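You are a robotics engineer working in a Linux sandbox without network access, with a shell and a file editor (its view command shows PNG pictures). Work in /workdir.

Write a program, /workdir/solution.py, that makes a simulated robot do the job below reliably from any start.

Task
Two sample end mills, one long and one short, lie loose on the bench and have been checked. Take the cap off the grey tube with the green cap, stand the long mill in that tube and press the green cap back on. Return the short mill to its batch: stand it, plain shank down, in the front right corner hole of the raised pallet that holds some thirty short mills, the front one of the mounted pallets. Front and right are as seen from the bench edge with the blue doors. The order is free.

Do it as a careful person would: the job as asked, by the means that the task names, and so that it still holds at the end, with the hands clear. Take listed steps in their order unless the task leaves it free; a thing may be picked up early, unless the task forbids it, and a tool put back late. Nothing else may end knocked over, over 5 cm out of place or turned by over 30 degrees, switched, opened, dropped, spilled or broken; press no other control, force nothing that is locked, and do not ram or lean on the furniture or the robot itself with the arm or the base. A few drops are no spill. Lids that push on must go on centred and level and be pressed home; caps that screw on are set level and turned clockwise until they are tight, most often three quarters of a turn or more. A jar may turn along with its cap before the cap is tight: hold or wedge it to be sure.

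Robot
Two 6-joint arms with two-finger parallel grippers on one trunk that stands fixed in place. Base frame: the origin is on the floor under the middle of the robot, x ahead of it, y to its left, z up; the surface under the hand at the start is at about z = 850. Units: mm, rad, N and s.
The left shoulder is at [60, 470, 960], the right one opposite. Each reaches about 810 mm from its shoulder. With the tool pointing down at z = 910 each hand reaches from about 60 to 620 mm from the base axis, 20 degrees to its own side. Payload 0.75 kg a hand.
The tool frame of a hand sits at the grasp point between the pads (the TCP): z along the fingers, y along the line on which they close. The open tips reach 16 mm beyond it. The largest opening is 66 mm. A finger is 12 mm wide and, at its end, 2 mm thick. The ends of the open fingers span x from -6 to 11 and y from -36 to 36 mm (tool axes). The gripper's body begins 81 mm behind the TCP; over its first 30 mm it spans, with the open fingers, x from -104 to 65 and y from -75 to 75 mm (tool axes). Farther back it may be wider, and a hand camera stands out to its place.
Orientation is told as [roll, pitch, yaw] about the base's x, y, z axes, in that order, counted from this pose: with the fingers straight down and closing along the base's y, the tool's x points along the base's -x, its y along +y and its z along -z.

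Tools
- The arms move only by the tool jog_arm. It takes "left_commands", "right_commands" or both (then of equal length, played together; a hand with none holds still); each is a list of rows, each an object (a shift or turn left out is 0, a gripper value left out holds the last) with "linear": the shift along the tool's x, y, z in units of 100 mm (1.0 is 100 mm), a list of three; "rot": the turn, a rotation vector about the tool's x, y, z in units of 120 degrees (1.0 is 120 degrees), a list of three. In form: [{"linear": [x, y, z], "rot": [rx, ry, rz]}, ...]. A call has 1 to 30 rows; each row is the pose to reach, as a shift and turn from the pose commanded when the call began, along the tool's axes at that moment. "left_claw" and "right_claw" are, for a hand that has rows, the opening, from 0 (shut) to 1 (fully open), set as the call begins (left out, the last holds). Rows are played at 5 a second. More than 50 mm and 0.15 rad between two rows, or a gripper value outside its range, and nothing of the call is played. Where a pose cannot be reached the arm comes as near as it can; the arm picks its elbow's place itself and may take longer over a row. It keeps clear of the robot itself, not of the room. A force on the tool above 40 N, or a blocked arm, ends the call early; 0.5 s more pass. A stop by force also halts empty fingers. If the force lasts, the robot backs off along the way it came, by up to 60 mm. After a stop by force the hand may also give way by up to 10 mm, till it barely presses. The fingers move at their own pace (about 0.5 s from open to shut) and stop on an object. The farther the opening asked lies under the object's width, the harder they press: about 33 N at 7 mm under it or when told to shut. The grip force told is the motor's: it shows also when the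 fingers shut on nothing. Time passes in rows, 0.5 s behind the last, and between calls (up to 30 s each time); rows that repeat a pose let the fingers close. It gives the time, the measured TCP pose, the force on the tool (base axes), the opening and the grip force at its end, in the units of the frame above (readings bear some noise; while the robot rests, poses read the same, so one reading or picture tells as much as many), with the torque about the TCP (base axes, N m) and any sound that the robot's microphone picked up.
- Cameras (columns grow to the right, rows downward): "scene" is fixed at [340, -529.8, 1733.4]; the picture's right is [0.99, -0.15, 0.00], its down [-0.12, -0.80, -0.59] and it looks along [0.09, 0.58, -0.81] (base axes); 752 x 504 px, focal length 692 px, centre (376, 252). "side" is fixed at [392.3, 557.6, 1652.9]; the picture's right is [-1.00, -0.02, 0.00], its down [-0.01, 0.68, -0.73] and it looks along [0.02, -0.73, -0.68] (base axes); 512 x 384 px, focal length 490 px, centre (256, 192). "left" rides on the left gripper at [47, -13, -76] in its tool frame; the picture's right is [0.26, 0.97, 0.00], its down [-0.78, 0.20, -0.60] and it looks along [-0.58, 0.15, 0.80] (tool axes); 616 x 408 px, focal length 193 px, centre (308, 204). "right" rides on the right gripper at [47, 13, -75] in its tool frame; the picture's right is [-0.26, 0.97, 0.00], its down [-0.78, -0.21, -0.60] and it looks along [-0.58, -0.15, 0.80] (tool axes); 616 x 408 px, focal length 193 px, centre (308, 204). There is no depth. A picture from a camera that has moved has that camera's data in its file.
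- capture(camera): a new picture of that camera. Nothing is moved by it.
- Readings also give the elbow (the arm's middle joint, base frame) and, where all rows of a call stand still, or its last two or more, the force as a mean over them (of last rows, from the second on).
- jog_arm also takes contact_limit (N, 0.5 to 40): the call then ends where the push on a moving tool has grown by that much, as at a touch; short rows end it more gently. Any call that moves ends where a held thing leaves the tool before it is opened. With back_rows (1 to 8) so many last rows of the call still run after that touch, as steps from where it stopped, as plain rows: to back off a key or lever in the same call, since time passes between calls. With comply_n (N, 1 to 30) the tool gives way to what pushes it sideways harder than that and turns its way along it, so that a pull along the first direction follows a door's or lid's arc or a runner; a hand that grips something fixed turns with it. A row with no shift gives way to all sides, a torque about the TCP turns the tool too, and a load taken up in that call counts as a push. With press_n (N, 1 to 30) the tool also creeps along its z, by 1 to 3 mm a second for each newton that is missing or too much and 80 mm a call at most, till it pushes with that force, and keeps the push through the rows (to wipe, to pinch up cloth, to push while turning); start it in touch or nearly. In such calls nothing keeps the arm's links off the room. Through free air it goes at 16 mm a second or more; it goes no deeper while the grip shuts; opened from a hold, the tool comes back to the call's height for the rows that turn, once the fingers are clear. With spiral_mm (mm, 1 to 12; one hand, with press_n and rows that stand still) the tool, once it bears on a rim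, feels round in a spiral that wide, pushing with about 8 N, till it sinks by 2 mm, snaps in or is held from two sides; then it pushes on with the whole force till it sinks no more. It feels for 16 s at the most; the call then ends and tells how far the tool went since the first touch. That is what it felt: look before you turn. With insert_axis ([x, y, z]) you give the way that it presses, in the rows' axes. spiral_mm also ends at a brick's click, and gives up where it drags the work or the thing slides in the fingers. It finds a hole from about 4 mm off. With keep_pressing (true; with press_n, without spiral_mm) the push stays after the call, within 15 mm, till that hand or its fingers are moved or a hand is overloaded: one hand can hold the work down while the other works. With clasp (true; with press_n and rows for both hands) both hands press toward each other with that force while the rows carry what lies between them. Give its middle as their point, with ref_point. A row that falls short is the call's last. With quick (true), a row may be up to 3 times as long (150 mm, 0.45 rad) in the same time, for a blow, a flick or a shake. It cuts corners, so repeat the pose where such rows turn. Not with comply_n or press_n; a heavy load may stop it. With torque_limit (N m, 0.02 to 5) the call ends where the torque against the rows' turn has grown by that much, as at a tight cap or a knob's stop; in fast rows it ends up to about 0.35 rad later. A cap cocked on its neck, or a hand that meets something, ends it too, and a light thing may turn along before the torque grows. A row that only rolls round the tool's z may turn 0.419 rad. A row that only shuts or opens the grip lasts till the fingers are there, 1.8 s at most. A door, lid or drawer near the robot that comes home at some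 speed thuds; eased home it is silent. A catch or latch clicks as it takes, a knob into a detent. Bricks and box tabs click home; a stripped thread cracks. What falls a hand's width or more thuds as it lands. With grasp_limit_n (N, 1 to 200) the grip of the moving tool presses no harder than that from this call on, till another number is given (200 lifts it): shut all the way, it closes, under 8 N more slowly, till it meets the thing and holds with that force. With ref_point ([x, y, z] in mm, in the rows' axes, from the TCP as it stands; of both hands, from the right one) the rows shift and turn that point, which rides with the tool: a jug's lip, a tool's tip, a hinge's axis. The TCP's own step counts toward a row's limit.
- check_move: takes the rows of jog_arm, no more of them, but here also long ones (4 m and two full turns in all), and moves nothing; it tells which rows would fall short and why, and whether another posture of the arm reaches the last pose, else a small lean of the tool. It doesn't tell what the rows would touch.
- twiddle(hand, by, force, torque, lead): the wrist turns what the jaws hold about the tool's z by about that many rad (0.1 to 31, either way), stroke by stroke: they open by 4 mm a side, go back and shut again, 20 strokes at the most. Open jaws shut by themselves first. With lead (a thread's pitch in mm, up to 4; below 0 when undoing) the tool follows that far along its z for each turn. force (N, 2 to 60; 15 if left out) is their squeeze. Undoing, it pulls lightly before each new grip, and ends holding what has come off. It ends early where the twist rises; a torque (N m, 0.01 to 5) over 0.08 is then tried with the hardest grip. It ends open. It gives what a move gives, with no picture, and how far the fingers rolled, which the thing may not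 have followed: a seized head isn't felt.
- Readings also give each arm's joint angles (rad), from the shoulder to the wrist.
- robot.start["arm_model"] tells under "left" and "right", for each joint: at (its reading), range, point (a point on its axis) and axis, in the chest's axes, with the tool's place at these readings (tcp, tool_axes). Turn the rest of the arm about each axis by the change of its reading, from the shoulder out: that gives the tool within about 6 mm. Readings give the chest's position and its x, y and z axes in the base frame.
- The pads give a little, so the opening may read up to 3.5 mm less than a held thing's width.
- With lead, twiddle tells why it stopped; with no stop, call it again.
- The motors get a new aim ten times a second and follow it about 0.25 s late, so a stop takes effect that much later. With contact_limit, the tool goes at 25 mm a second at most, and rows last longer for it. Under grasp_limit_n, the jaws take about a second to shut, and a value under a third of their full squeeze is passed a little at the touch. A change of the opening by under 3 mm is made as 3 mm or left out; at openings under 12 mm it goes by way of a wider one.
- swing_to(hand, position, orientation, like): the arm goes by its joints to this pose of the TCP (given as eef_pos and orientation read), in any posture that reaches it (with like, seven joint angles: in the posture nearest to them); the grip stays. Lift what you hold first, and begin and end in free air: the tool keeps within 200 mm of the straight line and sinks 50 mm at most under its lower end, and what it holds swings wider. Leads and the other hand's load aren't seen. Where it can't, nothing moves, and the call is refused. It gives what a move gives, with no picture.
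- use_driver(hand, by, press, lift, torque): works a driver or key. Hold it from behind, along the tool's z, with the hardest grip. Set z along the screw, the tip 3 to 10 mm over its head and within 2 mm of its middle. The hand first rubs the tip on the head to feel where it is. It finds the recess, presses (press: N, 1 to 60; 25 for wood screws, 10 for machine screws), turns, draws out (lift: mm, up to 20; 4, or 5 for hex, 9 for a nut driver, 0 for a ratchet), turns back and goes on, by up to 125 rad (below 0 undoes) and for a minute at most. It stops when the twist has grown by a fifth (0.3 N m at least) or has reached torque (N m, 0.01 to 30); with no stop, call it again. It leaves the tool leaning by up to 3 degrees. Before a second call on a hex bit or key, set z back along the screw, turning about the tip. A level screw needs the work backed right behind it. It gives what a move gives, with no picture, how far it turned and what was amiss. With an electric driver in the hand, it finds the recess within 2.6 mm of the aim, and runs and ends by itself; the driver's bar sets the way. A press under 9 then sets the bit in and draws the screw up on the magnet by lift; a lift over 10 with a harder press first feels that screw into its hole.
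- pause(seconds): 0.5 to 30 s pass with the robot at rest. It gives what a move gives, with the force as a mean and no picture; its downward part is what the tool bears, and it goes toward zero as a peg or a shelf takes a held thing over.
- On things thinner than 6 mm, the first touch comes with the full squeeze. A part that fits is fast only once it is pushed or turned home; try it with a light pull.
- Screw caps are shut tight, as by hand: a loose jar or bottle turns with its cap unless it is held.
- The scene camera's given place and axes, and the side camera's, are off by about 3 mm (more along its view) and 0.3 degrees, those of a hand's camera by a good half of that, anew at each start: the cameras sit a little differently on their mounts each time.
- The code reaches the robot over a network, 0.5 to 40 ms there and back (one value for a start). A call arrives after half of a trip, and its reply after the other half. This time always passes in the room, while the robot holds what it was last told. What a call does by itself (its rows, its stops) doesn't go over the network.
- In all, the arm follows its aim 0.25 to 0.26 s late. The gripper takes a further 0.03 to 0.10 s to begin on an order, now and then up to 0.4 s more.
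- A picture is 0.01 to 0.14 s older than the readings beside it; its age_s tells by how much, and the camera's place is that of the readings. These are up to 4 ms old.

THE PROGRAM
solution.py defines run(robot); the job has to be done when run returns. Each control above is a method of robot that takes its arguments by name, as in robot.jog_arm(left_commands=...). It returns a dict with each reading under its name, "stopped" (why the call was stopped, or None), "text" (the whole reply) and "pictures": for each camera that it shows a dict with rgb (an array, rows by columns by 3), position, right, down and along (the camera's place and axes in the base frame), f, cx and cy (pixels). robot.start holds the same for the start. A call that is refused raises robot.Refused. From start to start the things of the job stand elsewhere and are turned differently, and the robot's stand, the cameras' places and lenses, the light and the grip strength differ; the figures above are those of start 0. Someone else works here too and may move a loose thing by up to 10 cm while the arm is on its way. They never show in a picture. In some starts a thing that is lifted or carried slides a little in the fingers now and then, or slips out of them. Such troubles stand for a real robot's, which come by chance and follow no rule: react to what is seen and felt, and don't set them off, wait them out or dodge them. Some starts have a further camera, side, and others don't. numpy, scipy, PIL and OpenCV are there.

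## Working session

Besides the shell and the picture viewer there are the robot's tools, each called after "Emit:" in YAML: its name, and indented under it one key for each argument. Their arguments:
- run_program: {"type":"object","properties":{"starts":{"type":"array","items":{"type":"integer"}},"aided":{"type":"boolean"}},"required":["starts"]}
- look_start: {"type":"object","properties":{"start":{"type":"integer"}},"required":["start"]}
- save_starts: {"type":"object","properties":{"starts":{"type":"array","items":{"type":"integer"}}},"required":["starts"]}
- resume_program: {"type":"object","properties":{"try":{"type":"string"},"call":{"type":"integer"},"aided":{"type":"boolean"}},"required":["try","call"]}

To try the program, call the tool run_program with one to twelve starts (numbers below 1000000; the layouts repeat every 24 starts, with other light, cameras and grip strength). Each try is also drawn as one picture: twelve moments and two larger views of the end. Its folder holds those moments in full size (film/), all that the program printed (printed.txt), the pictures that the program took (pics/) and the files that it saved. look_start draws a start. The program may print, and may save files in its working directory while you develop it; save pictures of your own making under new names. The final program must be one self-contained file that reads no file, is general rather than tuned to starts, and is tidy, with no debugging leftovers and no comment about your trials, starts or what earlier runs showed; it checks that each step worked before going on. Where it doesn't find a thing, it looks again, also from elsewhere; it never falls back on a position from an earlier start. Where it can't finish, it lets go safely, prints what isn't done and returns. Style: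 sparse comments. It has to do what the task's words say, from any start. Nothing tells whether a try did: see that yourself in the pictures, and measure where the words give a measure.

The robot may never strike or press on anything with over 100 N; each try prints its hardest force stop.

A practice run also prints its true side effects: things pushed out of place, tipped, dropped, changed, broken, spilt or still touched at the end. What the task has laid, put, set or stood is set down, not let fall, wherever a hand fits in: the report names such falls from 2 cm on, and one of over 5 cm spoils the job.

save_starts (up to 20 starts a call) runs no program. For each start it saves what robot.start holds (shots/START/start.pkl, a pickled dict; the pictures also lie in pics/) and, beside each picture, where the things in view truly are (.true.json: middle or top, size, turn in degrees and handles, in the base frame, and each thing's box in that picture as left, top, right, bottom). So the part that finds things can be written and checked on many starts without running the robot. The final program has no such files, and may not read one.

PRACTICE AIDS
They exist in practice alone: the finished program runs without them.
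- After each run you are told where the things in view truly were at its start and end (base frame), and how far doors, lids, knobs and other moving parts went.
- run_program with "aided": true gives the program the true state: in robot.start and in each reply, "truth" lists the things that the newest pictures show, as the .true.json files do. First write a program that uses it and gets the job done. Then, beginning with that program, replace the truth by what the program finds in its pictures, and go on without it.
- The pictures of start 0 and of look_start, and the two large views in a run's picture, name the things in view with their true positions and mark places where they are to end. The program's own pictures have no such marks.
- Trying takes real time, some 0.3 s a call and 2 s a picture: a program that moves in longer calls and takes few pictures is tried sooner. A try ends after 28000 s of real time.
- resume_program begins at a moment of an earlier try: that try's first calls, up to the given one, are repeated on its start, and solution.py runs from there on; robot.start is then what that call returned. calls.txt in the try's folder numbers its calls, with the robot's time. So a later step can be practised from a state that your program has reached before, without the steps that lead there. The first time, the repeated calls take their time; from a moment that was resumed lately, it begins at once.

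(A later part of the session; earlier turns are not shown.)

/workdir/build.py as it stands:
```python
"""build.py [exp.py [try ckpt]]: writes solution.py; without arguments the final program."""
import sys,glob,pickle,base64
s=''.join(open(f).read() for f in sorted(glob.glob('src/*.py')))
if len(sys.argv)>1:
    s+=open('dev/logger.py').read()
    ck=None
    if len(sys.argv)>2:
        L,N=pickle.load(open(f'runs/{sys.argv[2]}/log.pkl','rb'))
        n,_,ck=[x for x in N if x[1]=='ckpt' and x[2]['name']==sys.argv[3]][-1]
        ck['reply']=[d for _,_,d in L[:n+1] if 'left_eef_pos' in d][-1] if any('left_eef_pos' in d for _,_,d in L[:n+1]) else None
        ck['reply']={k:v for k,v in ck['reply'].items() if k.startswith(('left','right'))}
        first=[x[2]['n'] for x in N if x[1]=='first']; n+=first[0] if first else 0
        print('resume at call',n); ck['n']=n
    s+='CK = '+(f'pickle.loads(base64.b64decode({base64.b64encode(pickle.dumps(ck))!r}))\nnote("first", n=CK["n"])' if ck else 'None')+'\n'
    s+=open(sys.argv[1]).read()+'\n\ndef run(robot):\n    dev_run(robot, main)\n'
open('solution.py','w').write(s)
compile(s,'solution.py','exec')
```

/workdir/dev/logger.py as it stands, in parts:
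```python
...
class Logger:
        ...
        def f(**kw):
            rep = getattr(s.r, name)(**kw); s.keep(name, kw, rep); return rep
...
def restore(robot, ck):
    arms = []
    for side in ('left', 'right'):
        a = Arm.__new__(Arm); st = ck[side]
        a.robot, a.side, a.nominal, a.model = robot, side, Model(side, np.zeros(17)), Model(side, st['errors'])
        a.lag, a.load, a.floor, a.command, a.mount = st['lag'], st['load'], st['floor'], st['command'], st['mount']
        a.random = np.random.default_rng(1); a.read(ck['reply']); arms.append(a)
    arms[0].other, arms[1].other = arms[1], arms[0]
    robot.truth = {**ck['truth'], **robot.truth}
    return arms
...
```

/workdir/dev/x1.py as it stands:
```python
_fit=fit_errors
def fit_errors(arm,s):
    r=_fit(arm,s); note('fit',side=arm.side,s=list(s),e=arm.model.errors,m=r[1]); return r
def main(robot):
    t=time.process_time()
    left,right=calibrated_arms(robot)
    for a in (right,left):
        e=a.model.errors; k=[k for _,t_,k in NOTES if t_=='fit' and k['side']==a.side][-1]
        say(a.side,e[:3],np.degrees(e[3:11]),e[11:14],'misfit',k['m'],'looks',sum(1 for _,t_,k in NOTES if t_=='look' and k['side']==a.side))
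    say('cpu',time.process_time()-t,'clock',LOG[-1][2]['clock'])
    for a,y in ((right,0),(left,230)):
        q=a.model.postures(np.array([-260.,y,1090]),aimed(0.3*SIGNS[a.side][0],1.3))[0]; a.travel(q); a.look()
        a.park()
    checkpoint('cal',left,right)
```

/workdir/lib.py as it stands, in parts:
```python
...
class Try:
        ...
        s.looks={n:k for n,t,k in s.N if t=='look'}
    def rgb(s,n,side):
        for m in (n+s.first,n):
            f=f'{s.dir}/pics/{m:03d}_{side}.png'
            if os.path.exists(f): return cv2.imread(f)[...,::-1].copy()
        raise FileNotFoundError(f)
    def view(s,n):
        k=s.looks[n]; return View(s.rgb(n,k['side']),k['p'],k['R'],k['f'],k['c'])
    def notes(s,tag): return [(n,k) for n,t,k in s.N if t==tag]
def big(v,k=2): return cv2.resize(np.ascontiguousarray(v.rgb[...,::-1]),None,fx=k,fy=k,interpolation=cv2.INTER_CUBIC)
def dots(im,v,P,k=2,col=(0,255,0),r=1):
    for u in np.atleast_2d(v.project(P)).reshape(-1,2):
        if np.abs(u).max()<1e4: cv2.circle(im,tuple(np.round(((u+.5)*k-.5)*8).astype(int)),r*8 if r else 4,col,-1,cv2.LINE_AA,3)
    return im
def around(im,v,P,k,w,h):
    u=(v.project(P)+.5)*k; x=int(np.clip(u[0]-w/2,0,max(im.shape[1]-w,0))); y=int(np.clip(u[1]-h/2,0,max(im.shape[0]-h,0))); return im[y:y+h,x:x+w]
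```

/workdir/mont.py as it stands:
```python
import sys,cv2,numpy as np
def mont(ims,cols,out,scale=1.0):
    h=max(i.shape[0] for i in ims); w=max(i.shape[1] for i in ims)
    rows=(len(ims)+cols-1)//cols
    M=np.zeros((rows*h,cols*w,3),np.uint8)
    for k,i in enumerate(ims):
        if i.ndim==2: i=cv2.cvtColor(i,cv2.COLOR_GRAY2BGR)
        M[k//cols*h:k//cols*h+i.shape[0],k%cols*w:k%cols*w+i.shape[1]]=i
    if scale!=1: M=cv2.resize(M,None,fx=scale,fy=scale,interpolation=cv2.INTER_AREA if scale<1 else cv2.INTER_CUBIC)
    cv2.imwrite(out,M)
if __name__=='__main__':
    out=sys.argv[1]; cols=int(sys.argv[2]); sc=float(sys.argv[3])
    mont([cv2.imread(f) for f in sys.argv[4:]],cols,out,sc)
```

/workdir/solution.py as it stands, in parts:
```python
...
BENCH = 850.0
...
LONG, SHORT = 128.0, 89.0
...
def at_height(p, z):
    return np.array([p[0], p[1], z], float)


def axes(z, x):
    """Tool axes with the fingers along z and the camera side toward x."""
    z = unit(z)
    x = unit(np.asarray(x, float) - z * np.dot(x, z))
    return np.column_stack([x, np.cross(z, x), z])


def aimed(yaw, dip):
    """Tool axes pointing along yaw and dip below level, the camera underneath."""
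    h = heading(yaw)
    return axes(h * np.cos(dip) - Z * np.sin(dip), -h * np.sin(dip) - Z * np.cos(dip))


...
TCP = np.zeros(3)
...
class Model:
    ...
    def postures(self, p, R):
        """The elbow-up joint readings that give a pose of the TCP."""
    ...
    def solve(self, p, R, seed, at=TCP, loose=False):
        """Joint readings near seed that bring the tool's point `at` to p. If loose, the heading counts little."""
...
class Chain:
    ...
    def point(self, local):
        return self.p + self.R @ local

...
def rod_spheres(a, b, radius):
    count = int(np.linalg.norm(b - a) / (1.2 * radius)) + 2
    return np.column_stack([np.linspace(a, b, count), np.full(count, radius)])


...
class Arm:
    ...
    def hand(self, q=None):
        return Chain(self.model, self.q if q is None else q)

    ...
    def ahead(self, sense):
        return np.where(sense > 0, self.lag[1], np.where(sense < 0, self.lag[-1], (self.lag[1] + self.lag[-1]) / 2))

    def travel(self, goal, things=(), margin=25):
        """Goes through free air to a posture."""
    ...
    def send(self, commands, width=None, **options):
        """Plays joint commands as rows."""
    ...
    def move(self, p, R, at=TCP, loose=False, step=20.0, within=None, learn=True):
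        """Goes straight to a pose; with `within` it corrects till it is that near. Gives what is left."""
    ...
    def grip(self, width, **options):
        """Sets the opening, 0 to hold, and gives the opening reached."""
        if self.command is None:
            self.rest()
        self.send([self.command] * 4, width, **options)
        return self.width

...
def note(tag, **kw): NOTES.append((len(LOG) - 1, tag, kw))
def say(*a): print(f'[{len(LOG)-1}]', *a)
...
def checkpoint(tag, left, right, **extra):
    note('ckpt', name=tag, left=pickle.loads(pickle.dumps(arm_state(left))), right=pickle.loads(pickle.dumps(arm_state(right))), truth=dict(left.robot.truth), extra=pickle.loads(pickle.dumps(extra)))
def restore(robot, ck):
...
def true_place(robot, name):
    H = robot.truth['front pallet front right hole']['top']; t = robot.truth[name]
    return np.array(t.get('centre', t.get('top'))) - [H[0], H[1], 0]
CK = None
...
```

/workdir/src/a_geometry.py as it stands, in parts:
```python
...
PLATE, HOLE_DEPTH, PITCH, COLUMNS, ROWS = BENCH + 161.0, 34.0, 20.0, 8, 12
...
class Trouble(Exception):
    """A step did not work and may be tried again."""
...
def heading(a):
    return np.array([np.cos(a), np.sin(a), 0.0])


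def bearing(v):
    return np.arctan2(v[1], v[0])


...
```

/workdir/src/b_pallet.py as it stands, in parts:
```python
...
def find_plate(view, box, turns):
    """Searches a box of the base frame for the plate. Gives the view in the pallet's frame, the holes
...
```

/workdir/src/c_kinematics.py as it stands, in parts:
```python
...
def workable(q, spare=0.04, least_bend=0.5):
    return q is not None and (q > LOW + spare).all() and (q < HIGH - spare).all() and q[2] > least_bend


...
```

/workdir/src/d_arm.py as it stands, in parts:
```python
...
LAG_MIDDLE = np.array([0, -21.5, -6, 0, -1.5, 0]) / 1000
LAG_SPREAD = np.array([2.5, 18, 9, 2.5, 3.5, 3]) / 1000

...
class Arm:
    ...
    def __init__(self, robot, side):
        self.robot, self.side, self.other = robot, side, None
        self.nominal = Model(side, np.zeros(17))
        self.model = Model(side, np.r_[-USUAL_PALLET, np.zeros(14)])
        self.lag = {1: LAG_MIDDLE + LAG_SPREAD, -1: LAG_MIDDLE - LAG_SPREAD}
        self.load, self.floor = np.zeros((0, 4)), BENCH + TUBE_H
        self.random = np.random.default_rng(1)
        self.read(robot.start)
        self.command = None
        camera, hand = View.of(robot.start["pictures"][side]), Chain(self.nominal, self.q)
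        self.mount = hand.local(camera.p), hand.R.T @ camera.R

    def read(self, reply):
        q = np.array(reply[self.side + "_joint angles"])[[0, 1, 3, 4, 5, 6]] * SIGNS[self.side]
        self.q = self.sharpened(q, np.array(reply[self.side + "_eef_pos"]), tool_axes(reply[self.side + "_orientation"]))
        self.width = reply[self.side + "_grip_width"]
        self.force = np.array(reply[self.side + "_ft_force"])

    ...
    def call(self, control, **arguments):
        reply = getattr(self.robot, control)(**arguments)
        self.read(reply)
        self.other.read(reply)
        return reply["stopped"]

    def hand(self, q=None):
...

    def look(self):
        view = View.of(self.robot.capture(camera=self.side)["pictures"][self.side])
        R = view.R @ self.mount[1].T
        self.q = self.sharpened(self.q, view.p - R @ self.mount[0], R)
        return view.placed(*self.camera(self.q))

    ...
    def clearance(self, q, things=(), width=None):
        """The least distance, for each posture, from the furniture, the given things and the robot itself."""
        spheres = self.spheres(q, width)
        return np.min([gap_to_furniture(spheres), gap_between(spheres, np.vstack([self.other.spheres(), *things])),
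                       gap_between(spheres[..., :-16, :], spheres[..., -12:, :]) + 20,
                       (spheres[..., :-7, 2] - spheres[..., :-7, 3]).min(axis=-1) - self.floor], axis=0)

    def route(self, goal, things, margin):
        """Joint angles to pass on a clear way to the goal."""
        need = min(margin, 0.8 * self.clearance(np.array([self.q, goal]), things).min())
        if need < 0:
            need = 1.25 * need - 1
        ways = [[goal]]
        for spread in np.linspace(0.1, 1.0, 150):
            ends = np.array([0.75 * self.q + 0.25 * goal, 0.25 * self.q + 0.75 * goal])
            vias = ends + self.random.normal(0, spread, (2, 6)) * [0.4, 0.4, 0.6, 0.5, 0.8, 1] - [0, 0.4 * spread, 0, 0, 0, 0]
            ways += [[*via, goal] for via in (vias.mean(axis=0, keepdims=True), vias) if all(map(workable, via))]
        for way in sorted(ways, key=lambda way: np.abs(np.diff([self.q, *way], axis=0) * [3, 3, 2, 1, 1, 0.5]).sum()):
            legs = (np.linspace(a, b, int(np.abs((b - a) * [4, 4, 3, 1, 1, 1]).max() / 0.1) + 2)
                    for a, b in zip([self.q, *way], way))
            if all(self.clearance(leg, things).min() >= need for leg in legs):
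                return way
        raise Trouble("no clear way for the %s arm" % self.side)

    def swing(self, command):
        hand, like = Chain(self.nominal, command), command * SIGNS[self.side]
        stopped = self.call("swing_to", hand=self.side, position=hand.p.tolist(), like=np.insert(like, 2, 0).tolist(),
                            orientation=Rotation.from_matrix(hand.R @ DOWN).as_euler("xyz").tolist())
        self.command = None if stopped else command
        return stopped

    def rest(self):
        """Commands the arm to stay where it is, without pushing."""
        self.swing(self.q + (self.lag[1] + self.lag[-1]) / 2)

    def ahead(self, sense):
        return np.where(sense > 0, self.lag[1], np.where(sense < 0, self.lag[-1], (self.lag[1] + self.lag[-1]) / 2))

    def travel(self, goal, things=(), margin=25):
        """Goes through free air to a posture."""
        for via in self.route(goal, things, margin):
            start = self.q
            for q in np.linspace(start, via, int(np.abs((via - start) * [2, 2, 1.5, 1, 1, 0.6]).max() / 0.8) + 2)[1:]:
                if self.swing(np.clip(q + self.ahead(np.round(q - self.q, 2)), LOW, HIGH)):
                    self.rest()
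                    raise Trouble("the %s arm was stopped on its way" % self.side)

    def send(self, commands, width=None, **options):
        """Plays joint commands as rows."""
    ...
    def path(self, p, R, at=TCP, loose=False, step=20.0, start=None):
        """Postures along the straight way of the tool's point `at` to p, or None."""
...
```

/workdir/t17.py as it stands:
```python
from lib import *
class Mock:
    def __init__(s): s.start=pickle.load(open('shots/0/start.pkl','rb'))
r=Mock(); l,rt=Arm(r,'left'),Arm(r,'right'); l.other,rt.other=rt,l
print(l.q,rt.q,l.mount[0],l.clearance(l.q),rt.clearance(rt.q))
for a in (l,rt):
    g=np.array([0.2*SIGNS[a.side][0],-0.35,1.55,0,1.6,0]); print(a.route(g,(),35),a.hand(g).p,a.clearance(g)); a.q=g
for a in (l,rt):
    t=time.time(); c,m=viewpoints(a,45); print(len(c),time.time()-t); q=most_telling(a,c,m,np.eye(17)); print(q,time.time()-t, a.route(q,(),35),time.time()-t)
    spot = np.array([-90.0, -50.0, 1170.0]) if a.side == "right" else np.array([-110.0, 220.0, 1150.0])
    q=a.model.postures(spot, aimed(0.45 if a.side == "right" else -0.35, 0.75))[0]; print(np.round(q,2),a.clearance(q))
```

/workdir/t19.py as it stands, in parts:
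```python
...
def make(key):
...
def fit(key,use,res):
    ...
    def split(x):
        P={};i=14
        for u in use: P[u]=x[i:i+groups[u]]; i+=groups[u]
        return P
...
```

```bash
cd /workdir; for s in 0 3 7; do cat runs/006_start$s/pics/0[0-3]*_right.json | grep -o 'age_s": [0-9.]*' | cut -d' ' -f2 | tr '\n' ' '; echo; done
python - <<'E'
s=open('/workdir/src/d_arm.py').read()
old=s[s.index("    def route(self"):s.index("    def swing(self")]
new='''    def route(self, goal, things, margin):
        """Postures to pass on a clear way to the goal, found by growing a tree of them from either end."""
        ends = self.clearance(np.array([self.q, goal]), things)
        need = min(margin, *(ends - 0.25 * np.abs(ends) - 1))

        def clear(a, b):
            return self.clearance(np.linspace(a, b, int(np.linalg.norm((b - a) * SWEEP) / 15) + 2), things).min() >= need

        def nearest(ways, q):
            return min(ways, key=lambda way: np.linalg.norm((way[-1] - q) * SWEEP))
        trees, way = ([[self.q]], [[goal]]), [self.q, goal] if clear(self.q, goal) else None
        for attempt in range(1500):
            if way:
                break
            grown, facing = trees[attempt % 2], trees[1 - attempt % 2]
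            aim = self.q + self.random.random() * (goal - self.q) + self.random.normal(0, 1, 6) * 130 / SWEEP
            branch = nearest(grown, aim)
            q = branch[-1] + (aim - branch[-1]) * min(1, self.random.uniform(20, 150) / np.linalg.norm((aim - branch[-1]) * SWEEP))
            if workable(q, least_bend=0.3) and clear(branch[-1], q):
                grown.append(branch + [q])
                if clear(q, nearest(facing, q)[-1]):
                    way = (grown[-1] + nearest(facing, q)[::-1])[::-1 if attempt % 2 else 1]
        if way is None:
            raise Trouble("no clear way for the %s arm" % self.side)
        short = way[:1]
        while len(way) > 1:
            way = way[next((i for i in range(len(way) - 1, 1, -1) if clear(way[0], way[i])), 1):]
            short.append(way[0])
        return short[1:]

'''
s=s.replace(old,new)
s=s.replace("LAG_SPREAD =","SWEEP = np.array([500, 500, 400, 130, 200, 100])\nLAG_SPREAD =")
s=s.replace('''    def look(self):
''','''    def look(self):
        if not self.still:
            self.call("pause", seconds=0.5)
''')
s=s.replace('''        self.other.read(reply)
''','''        self.other.read(reply)
        self.still = self.other.still = control == "pause"
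''')
s=s.replace("        self.command = None\n        camera","        self.command, self.still = None, True\n        camera")
s=s.replace('''                    raise Trouble("the %s arm was stopped on its way" % self.side)
''','''                    raise Trouble("the %s arm was stopped on its way" % self.side)
        self.rest()
''')
open('/workdir/src/d_arm.py','w').write(s)
s=open('/workdir/dev/logger.py').read()
s=s.replace("a.random = np","a.still = False; a.random = np")
open('/workdir/dev/logger.py','w').write(s)
E
python t17.py;  python build.py dev/x1.py
```

```text
0.022 0.037 0.035 0.032 0.039 0.026 0.041 
0.123 0.131 0.131 0.12 0.13 0.127 0.113 0.127 
0.037 0.049 0.02 0.05 0.023 0.051 0.043 0.038 0.024 0.041 
[-1.   0.3  0.8 -0.   2.  -1. ] [1.  0.2 0.9 0.  2.  1. ] [ 46.9 -13.3 -75.5] 28.43213476552009 31.671775079913658
[array([-0.2, -0.3,  1.6,  0. ,  1.6,  0. ])] [-277.4  517.5 1182.7] 84.13794006407703
[array([ 0.2, -0.3,  1.6,  0. ,  1.6,  0. ])] [-277.4 -303.5 1182.7] 84.13794006407703
84 0.2802271842956543
[-0.7  0.5  0.8  0.   1.2 -2.9] 0.36214780807495117 [array([-0.7,  0.1,  1.1,  0.5,  1.2, -1.5]), array([-0.7,  0.2,  1.1,  0.3,  1.2, -1.7]), array([-0.7,  0.5,  0.8,  0. ,  1.2, -2.9])] 0.47261786460876465
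[-0.8  0.3  1.   0.3  1.  -0.5] 32.69059454390125
249 0.24373769760131836
[0.5 0.5 1.  0.5 0.9 2.8] 0.321976900100708 [array([0.5, 0.5, 1. , 0.5, 0.9, 2.8])] 0.32601475715637207
[ 0.6  0.3  1.1 -0.1  1.   0.2] 131.51489387035423
```

Emit:
run_program:
  starts: [3,7]
  aided: true

```text
start 3: the program ran to its end; ended at 180 s after 156 calls; force stops 0; side effects: none; picture: runs/007_start3/film.png
truly, at the start (base frame, mm): long tool tube middle [396.0, 20.0, 917.0], turned -120.0 degrees; long sample mill middle [341.0, 150.0, 855.0], turned -90.0 degrees; tube top [396.0, 20.0, 854.0], turned -120.0 degrees; short sample mill middle [360.0, -120.0, 855.0], turned -90.0 degrees; front pallet front right hole top [631.0, -107.0, 977.0], turned -90.0 degrees; tube cap middle [396.0, 20.0, 980.0], turned -120.0 degrees; short end mill middle [631.0, -47.0, 1021.0], turned 157.0 degrees; short end mill middle [631.0, -27.0, 1021.0], turned -108.0 degrees; short end mill middle [631.0, -7.0, 1021.0], turned 136.0 degrees; short end mill middle [651.0, -46.0, 1021.0], turned -174.0 degrees; short end mill middle [651.0, -27.0, 1021.0], turned 79.0 degrees; short end mill middle [651.0, -7.0, 1021.0], turned 82.0 degrees; short end mill middle [671.0, -47.0, 1021.0], turned -128.0 degrees; short end mill middle [671.0, -27.0, 1021.0], turned 44.0 degrees; short end mill middle [671.0, -7.0, 1021.0], turned 147.0 degrees; short end mill middle [691.0, -67.0, 1021.0], turned 159.0 degrees
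truly, at the end (base frame, mm): long tool tube middle [396.0, 20.0, 917.0], turned -120.0 degrees; long sample mill middle [341.0, 150.0, 855.0], turned -90.0 degrees; tube top [396.0, 20.0, 854.0], turned -120.0 degrees; short sample mill middle [360.0, -120.0, 855.0], turned -90.0 degrees; front pallet front right hole top [631.0, -107.0, 977.0], turned -90.0 degrees; measure key middle [610.0, 330.0, 889.0], slid to -0.0 (shut 0.0, open 4.0); gauge probe middle [666.0, 346.0, 897.0], slid to 0.0 (shut 0.0, open 80.0); tube cap middle [396.0, 20.0, 980.0], turned -120.0 degrees
truly, parts that move: measure key slides from 0 (shut) to 4 (open) mm: -0 at the start, -0 to -0 on the way, -0 at the end; gauge probe slides from 0 (shut) to 80 (open) mm: 0 at the start, 0 to 0 on the way, 0 at the end
[140] right [-649.7  105.8    2.7] [-0.3  0.4  1.4  0.8 -1.6 -4.  -3.7 -0.5] [-1.1  0.7 -0. ] misfit [1.2 0.5 0.8 1.2 0.4 1.2 1.4 1.4 2. ] looks 12
[140] left [-629.   109.3    1.1] [-0.2 -0.2  0.8  0.1  0.5 -2.9 -0.1 -1.2] [ 1.6 -0.5 -3.5] misfit [0.2 0.3 0.3 0.1 0.4 0.3 0.1 0.3 0.5] looks 9
[140] cpu 31.545177506 clock 165.9

start 7: the program ran to its end; ended at 233 s after 201 calls; force stops 0; side effects: none; picture: runs/007_start7/film.png
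truly, at the start (base frame, mm): long tool tube middle [384.0, -17.0, 917.0], turned -22.0 degrees; long sample mill middle [391.0, 150.0, 855.0], turned -90.0 degrees; tube top [384.0, -17.0, 854.0], turned -22.0 degrees; short sample mill middle [410.0, -120.0, 855.0], turned -90.0 degrees; front pallet front right hole top [681.0, -107.0, 977.0], turned -90.0 degrees; tube cap middle [384.0, -17.0, 980.0], turned -22.0 degrees; short end mill middle [681.0, -47.0, 1021.0], turned 157.0 degrees; short end mill middle [681.0, -27.0, 1021.0], turned -108.0 degrees; short end mill middle [681.0, -7.0, 1021.0], turned 136.0 degrees
truly, at the end (base frame, mm): long tool tube middle [384.0, -17.0, 917.0], turned -22.0 degrees; long sample mill middle [391.0, 150.0, 855.0], turned -90.0 degrees; tube top [384.0, -17.0, 854.0], turned -22.0 degrees; short sample mill middle [410.0, -120.0, 855.0], turned -90.0 degrees; front pallet front right hole top [681.0, -107.0, 977.0], turned -90.0 degrees; tube cap middle [400.0, 570.0, 940.0], turned -90.0 degrees; short tool tube middle [400.0, 570.0, 897.0], turned -90.0 degrees; tube cap middle [400.0, 650.0, 940.0], turned -90.0 degrees; short tool tube middle [400.0, 650.0, 897.0], turned -90.0 degrees; measure key middle [660.0, 330.0, 889.0], slid to -0.0 (shut 0.0, open 4.0); tube cap middle [384.0, -17.0, 980.0], turned -22.0 degrees
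truly, parts that move: measure key slides from 0 (shut) to 4 (open) mm: -0 at the start, -0 to -0 on the way, -0 at the end; gauge probe slides from 0 (shut) to 80 (open) mm: 0 at the start, 0 to 0 on the way, 0 at the end
[184] right [-684.   104.9    0.7] [-0.   0.4 -0.4 -0.3 -0.3  1.2 -0.4  4.5] [ 0.2 -0.8 -1.2] misfit [0.7 0.4 0.4 0.6 0.3 0.4 0.6 0.5 0.4] looks 21
[184] left [-680.5  107.3    0.1] [ 0.2 -0.   0.1  0.1 -0.2 -0.1  0.4  2. ] [ 0.8 -0.6 -1.3] misfit [0.5 0.3 0.4 0.5 0.4 0.5 0.2 0.4 0.4] looks 11
[184] cpu 47.896549052 clock 218.5
```

```bash
cd /workdir; cat > t21.py <<'E'
exec(open('t19.py').read().split("if __name__")[0])
key=(3,'right'); T=Try('007_start3'); seen={}
for n,k in T.notes('fit'):
    if k['side']=='right':
        for x in k['s']: seen.setdefault(x[0].tobytes(),(n,x))
S[key]=S[key][:16]+[x for n,x in seen.values()]
res=make(key); use=[]; r=fit(key,use,res); print(key,len(S[key]),r[0],r[1])
for it in range(3):
    o=sorted((fit(key,use+[u],res)[0],u) for u in groups if u not in use); use.append(o[0][1]); r=fit(key,use,res)
    print('  ',[(u,round(float(e),2)) for e,u in o[:6]],r[1][:11],r[2])
r=fit(key,['tilt','bz'],res); e=res(r[1],r[2])
np.set_printoptions(precision=1,suppress=True,linewidth=200)
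for s,x in list(zip(S[key],e))[16:]:
    d=s[3]-s[1]; print(np.degrees(s[0]).round(),x,int(np.linalg.norm(d)),'elev',int(np.degrees(np.arcsin(-d[2]/np.linalg.norm(d)))),'az',int(np.degrees(bearing(d))),'px',(lambda u:(u[:2]/u[2]*193).round())(d@s[2]))
T=Try('007_start7'); ims=[]
for n,k in list(T.looks.items())[:21]:
    v=T.view(n); f=find_plate(v,(-45,45,-45,45),[np.zeros(3)]); print(n,f and (len(f[1]),round(f[2],2)),end=' ')
    if len(ims)<12: ims.append(dots(big(v,1),v,np.array([0,0,PLATE]),1,(0,0,255),2))
mont(ims,3,'v/a.png',0.7)
E
python t21.py
```

```text
(3, 'right') 25 1.3435077540391318 [-17.07  -0.82   1.44   0.94  -1.26  -4.09  -3.7   -0.48  -0.11   1.33  -0.43   0.12  -0.05  -0.01]
   [('sin', 1.14), ('scale', 1.17), ('L2', 1.22), ('cos', 1.22), ('flex', 1.23), ('L1', 1.25)] [-15.55  -0.13   1.33   0.35  -0.4   -4.08  -3.62  -0.51  -0.2    1.2    0.76] {'sin': array([ 0.26,  0.15, -0.3 , -0.25, -0.07,  0.08])}
   [('L3', 1.08), ('L1', 1.09), ('L2', 1.09), ('cos', 1.11), ('scale', 1.11), ('L4', 1.12)] [-18.65   0.71   1.39   0.39  -0.27  -4.03  -3.65  -0.56  -0.12   1.22   1.32] {'sin': array([ 0.09,  0.12, -0.44, -0.25, -0.1 ,  0.09]), 'L3': array([-0.49, -2.3 ,  1.72])}
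   [('T1', 1.04), ('T2', 1.05), ('cos', 1.05), ('scale', 1.05), ('sign', 1.06), ('tilt', 1.07)] [-18.9    0.29   0.72   0.17  -0.39  -3.85  -3.69  -0.53  -0.17   1.17   1.47] {'sin': array([ 0.11,  0.19, -0.32, -0.24, -0.04,  0.1 ]), 'L3': array([-0.51, -2.98,  2.07]), 'T1': array([-0.22,  0.19,  0.66])}
[36. 14. 64. -9. 54. 12.] [ 2.6 -1.1  0.3  0.9 -0.4 -0.4] 332 elev 31 az 37 px [  47. -134.]
[ 15.  33.  56.  60.  59. 160.] [-1.  -0.8  0.3 -0.5  0.1 -0.2] 223 elev 37 az 75 px [ 24. -87.]
[ 53.  26.  63. -73.  56. 165.] [ 0.2 -1.4  1.8  0.7 -1.1  0.1] 296 elev 36 az -2 px [-102. -102.]
[ 42.  36.  52. -60.  54. 159.] [-0.2 -4.  -0.2  0.4 -0.   1.9] 185 elev 45 az -8 px [-105.  -97.]
[18. 34. 55. 67. 51.  1.] [ 0.4 -1.2  0.7  1.1 -0.1  0.6] 226 elev 34 az 51 px [ -66. -107.]
[  45.   17.   85.  -66.   49. -105.] [ 1.1 -0.6  1.3 -0.2 -0.2 -0.6] 300 elev 30 az 39 px [-122.  -67.]
[ 26.  18.  91. -66. -25. -64.] [-1.9 -3.5 -1.  -3.4  0.6  1. ] 217 elev 32 az 53 px [ 90. -97.]
[ 51.  44.  37. -57.  58. -55.] [-2.1  0.1  2.7  1.4 -0.2  0.6] 251 elev 34 az 28 px [ 46. -41.]
[19. 44. 33. 49. 61. 20.] [-4.4 -0.7 -1.   0.5  1.1  2.3] 220 elev 37 az 47 px [-45. -95.]Traceback (most recent call last):
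  File "/workdir/t21.py", line 17, in <module>
    v=T.view(n); f=find_plate(v,(-45,45,-45,45),[np.zeros(3)]); print(n,f and (len(f[1]),round(f[2],2)),end=' ')
  File "/workdir/lib.py", line 16, in view
    k=s.looks[n]; return View(s.rgb(n,k['side']),k['p'],k['R'],k['f'],k['c'])
                              ~~~~~^^^^^^^^^^^^^
  File "/workdir/lib.py", line 14, in rgb
    raise FileNotFoundError(f)
FileNotFoundError: /workdir/runs/007_start7/pics/009_right.png
```

View /workdir/v/a.png

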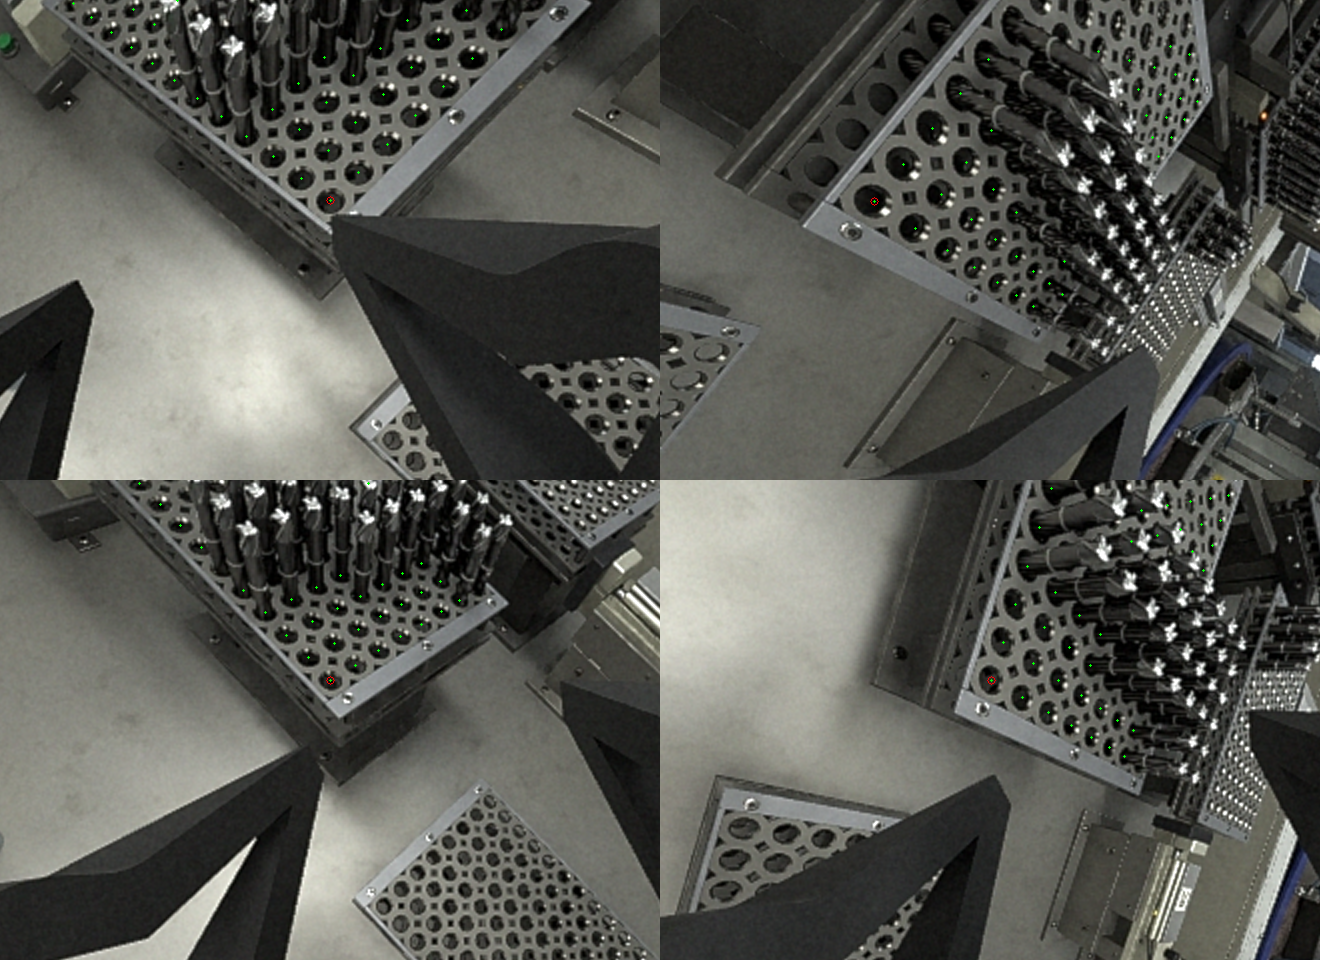

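```bash
cd /workdir; ls runs/007_start7/pics | tr '\n' ' '; head -14 runs/007_start7/calls.txt | tr '\n' ';'; python - <<'E'
from lib import *
T=Try('007_start7'); print(list(T.looks), [n for n,_,_ in T.L[:14]])
E
```

```text
000_left.json 000_left.png 000_right.json 000_right.png 000_scene.json 000_scene.png 000_side.json 000_side.png 010_right.json 010_right.png 017_right.json 017_right.png 022_right.json 022_right.png 027_right.json 027_right.png 035_right.json 035_right.png 045_right.json 045_right.png 052_right.json 052_right.png 057_right.json 057_right.png 065_right.json 065_right.png 072_right.json 072_right.png 077_right.json 077_right.png 082_right.json 082_right.png 089_right.json 089_right.png 096_right.json 096_right.png 101_right.json 101_right.png 106_right.json 106_right.png 110_right.json 110_right.png 115_right.json 115_right.png 120_right.json 120_right.png 124_right.json 124_right.png 131_right.json 131_right.png 143_left.json 143_left.png 149_left.json 149_left.png 157_left.json 157_left.png 165_left.json 165_left.png 171_left.json 171_left.png 176_left.json 176_left.png 183_left.json 183_left.png 190_left.json 190_left.png 194_left.json 194_left.png 203_left.json 203_left.png 207_left.json 207_left.png 220_right.json 220_right.png 229_left.json 229_left.png 1 1.1 s swing_to;2 2.1 s swing_to;3 3.2 s swing_to;4 3.9 s swing_to;5 5.3 s swing_to;6 6.6 s swing_to;7 7.4 s swing_to;8 8.4 s pause;9 8.4 s capture;10 11.9 s swing_to;11 13.3 s swing_to;12 14.7 s swing_to;13 15.4 s swing_to;14 16.4 s pause;[9, 15, 19, 23, 30, 38, 44, 48, 55, 61, 65, 69, 75, 81, 85, 89, 93, 97, 101, 105, 111, 121, 126, 133, 140, 145, 150, 156, 162, 166, 174, 178, 190, 198] ['start', 'swing_to', 'swing_to', 'swing_to', 'swing_to', 'swing_to', 'swing_to', 'swing_to', 'pause', 'capture',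 'swing_to', 'swing_to', 'swing_to', 'swing_to']
```

```bash
cd /workdir; python - <<'E'
s=open('lib.py').read()
old=s[s.index("    def rgb(s"):s.index("    def view(s")]
s=s.replace(old,'''    def rgb(s,n,side):
        caps=[i for i,(name,kw,_) in enumerate(s.L) if name=='capture' and kw['camera']==side]
        files=sorted(glob.glob(f'{s.dir}/pics/*_{side}.png'),key=lambda f:int(os.path.basename(f).split('_')[0]))
        return cv2.imread(files[caps.index(n)-len(caps)])[...,::-1].copy()
''')
open('lib.py','w').write(s)
E
cat > t22.py <<'E'
from lib import *
T=Try('007_start7'); ims=[]
for n,k in list(T.looks.items())[:21]:
    v=T.view(n); f=find_plate(v,(-45,45,-45,45),[np.zeros(3)]); print(n,f and (len(f[1]),round(float(f[2]),2)),end=' ')
    if len(ims)<12: ims.append(dots(big(v,1),v,np.array([0,0,PLATE]),1,(0,0,255),2))
mont(ims,3,'v/a.png',0.7)
E
python t22.py
```

```text
9 (8, 0.18) 15 None 19 (19, 0.18) 23 (34, 0.4) 30 (48, 1.21) 38 (22, 0.88) 44 (13, 0.51) 48 (11, 0.0) 55 (33, 1.15) 61 (20, 0.31) 65 (27, 0.59) 69 (18, 0.0) 75 (47, 0.93) 81 (17, 0.08) 85 (16, 0.0) 89 (17, 0.5) 93 (14, 0.0) 97 (13, 0.37) 101 (18, 0.0) 105 (12, 0.42) 111 (27, 1.2) 
```

View /workdir/v/a.png

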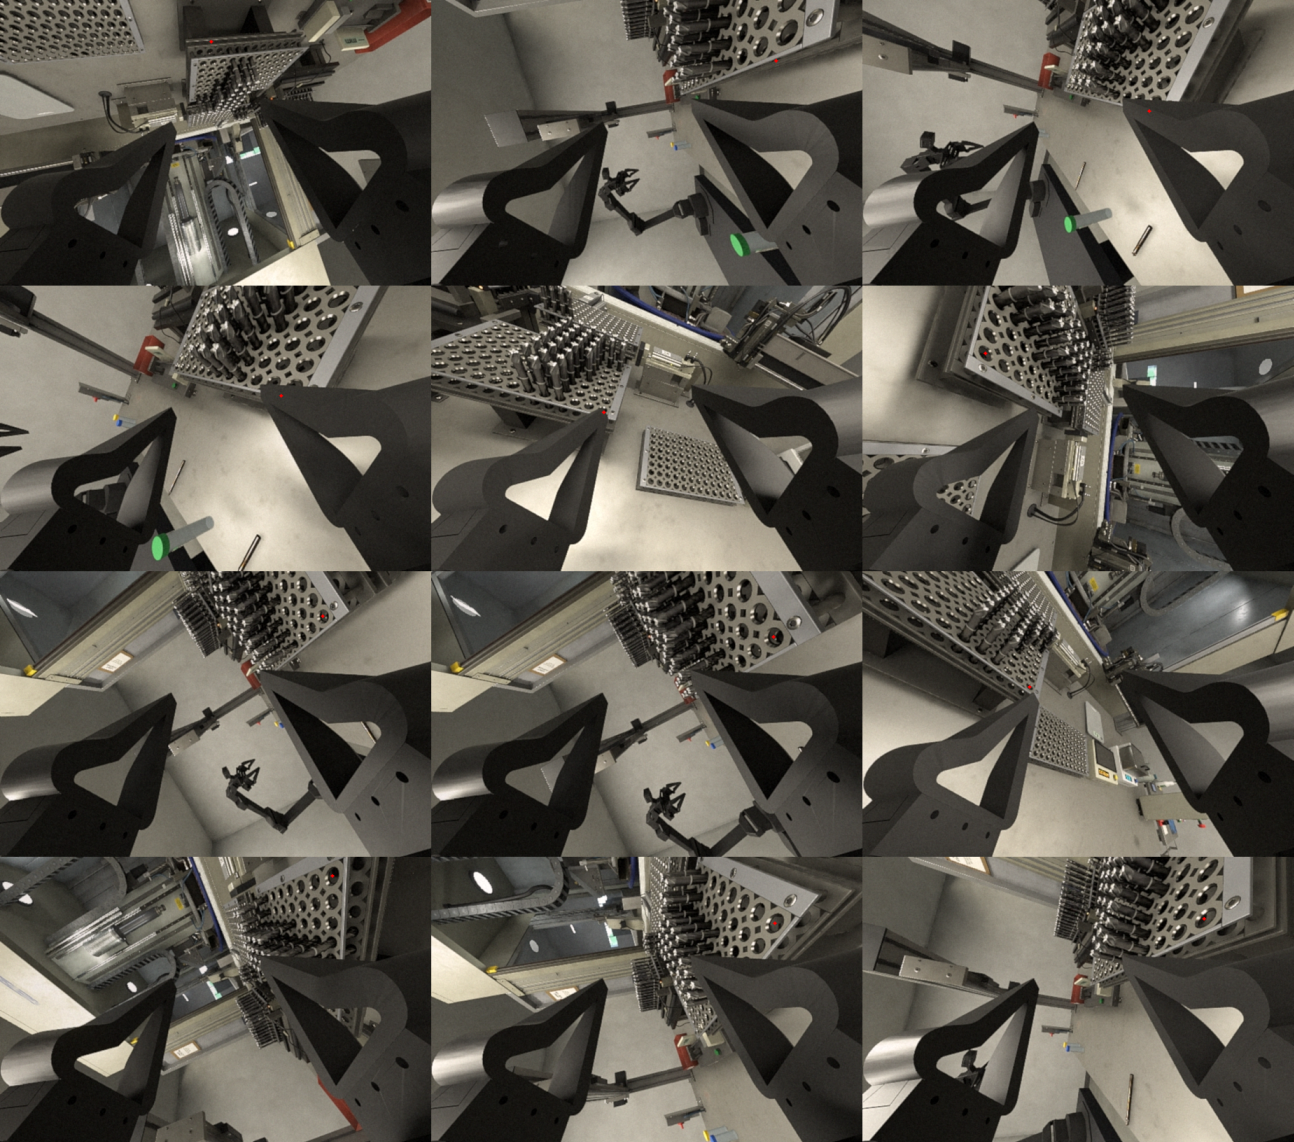

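```bash
cd /workdir; cat >> lib.py <<'E'
def truth_at(T,n):
    out={}
    for _,_,d in T.L[:n+1]:
        for t in d.get('truth') or []:
            if t['name']=='short end mill' or (t['name']=='tube cap' and t['size'][0]<30): continue
            out[t['name']]=t
    return out
def tplace(tr,name,H=None):
    H=H if H is not None else tr['front pallet front right hole']['top']; t=tr[name]
    return np.array(t.get('centre',t.get('top')))-[H[0],H[1],0]
def ring(c,r,n=24): return c+r*np.array([heading(a) for a in np.arange(n)*2*np.pi/n])
E
cat > t22.py <<'E'
from lib import *
ims=[]
for name in ('007_start3','007_start7'):
  T=Try(name)
  for n in list(T.looks)[-2:]:
    v=T.view(n); tr=truth_at(T,n); im=big(v,4)
    c=tplace(tr,'tube cap'); dots(im,v,ring(c+7*Z,16.2),4,(0,0,255),0); ims.append(around(im,v,c,4,320,260))
    nm,L=('short sample mill',89) if T.looks[n]['side']=='right' else ('long sample mill',128)
    m=tplace(tr,nm); dots(im,v,np.array([m+X*s for s in np.linspace(-L/2,L/2,9)]),4,(0,255,0),1); ims.append(around(im,v,m,4,320,520))
mont(ims[1::2]+ims[::2],4,'v/a.png')
E
python t22.py
```

```text
(no output)
```

View /workdir/v/a.png

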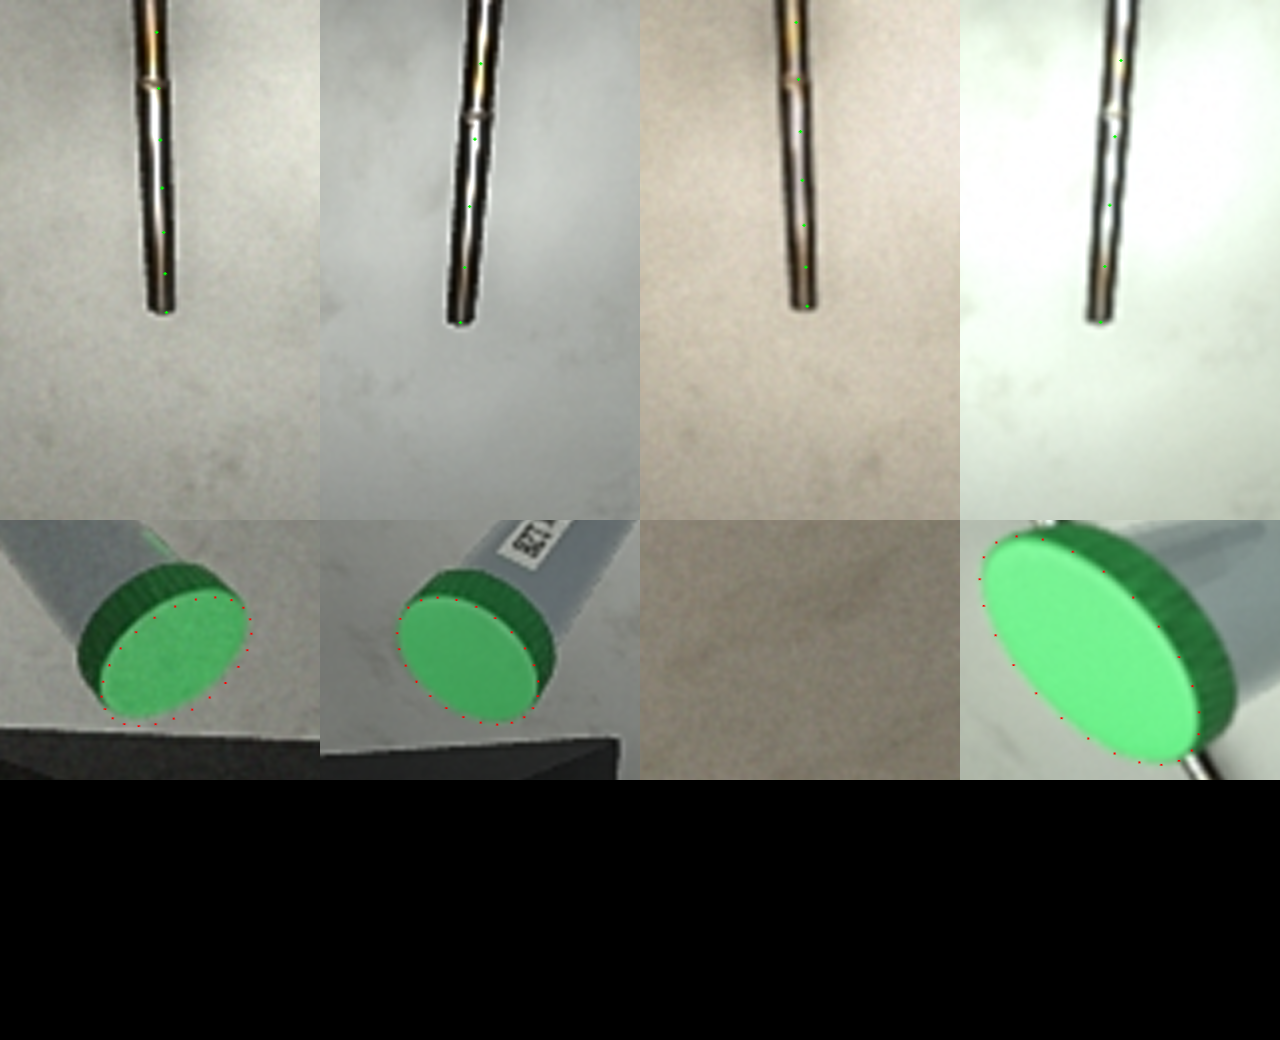

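```bash
cd /workdir
cat > dev/x2.py <<'E'
def steps(arm, R, at, a, b, n, tag, stop=99):
    q=arm.q; out=[]; aim=arm.q; sense=np.zeros(6)
    for p in np.linspace(a,b,n+1)[1:]:
        q=arm.model.solve(p,R,q,at,loose=tag!='bench')
        moves=np.abs(q-aim)>0.0002; sense=np.where(moves,np.sign(q-aim),sense); aim=np.where(moves,q,aim)
        c=aim+arm.ahead(sense); st=arm.send([c,c]); e=arm.hand().point(at)-p
        out.append(f'{p[2]:.0f}:{e}F{arm.force.round()}'); note('step',tag_=tag,p=p,e=e,F=arm.force,lag=c-arm.q)
        if st or e[2]>stop: break
    say(tag,'\n'.join(out))
def main(robot):
    left,right=restore(robot,CK); left.floor=right.floor=BENCH
    tube=true_place(robot,'long tool tube'); things=[rod_spheres(at_height(tube,864),at_height(tube,975),17)]
    m=true_place(robot,'short sample mill'); s=X; al=np.radians(25)
    R=axes(np.sin(al)*s-np.cos(al)*Z,s); pinch=np.array([0,0,13.3]); g=m+s*(SHORT/2-52)
    q=[q for q in right.model.postures(g+60*Z-R@pinch,R) if workable(q)][0]
    right.grip(30); right.travel(q,things); say('w',right.width); right.look()
    say(right.move(g+15*Z,R,pinch,within=0.7)); right.look()
    steps(right,R,pinch,g+15*Z,g-8*Z,15,'bench',3)
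    right.rest(); say('rest',right.hand().point(pinch)-g); right.look()
    say('grip',right.grip(0),right.hand().point(pinch)-g); right.look()
    right.move(g+60*Z,R,pinch); right.look(); say(right.width,robot.truth['short sample mill'])
    tip=pinch+R.T@s*52; right.load=rod_spheres(tip,tip-R.T@s*SHORT,6)
    hole=np.array([0,0,PLATE]); Ri=aimed(bearing(hole-right.model.shoulder),al)
    q=right.model.solve(hole+40*Z,Ri,np.array([0.5,0.3,1,0,0.3,0]),tip,True); say(np.round(q,2))
    right.travel(q,things); right.look()
    Rl=aimed(-0.75,0.2)
    for back in (70,90,110,130,150):
        ql=left.model.solve(hole+65*Z-heading(-0.75)*back,Rl,np.array([-0.7,0.3,1,0,0.3,0]),TCP,True)
        if workable(ql) and left.clearance(ql)>15: break
    say('left',back,np.round(ql,2),left.clearance(ql)); left.travel(ql,things); left.look()
    say(right.move(hole+8*Z,Ri,tip,True,within=0.5)); right.look(); left.look(); say(true_place(robot,'short sample mill'),robot.truth['short sample mill'])
    checkpoint('over',left,right,tip=tip,Ri=Ri)
    steps(right,Ri,tip,hole+8*Z,hole-40*Z,16,'hole',4)
    right.rest(); right.look(); left.look(); say(true_place(robot,'short sample mill'))
    right.grip(20); right.move(right.hand().point(tip)-Ri[:,2]*40,Ri,tip,True); right.look(); left.look()
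E
python build.py dev/x2.py 007_start7 cal
```

```text
resume at call 201
```

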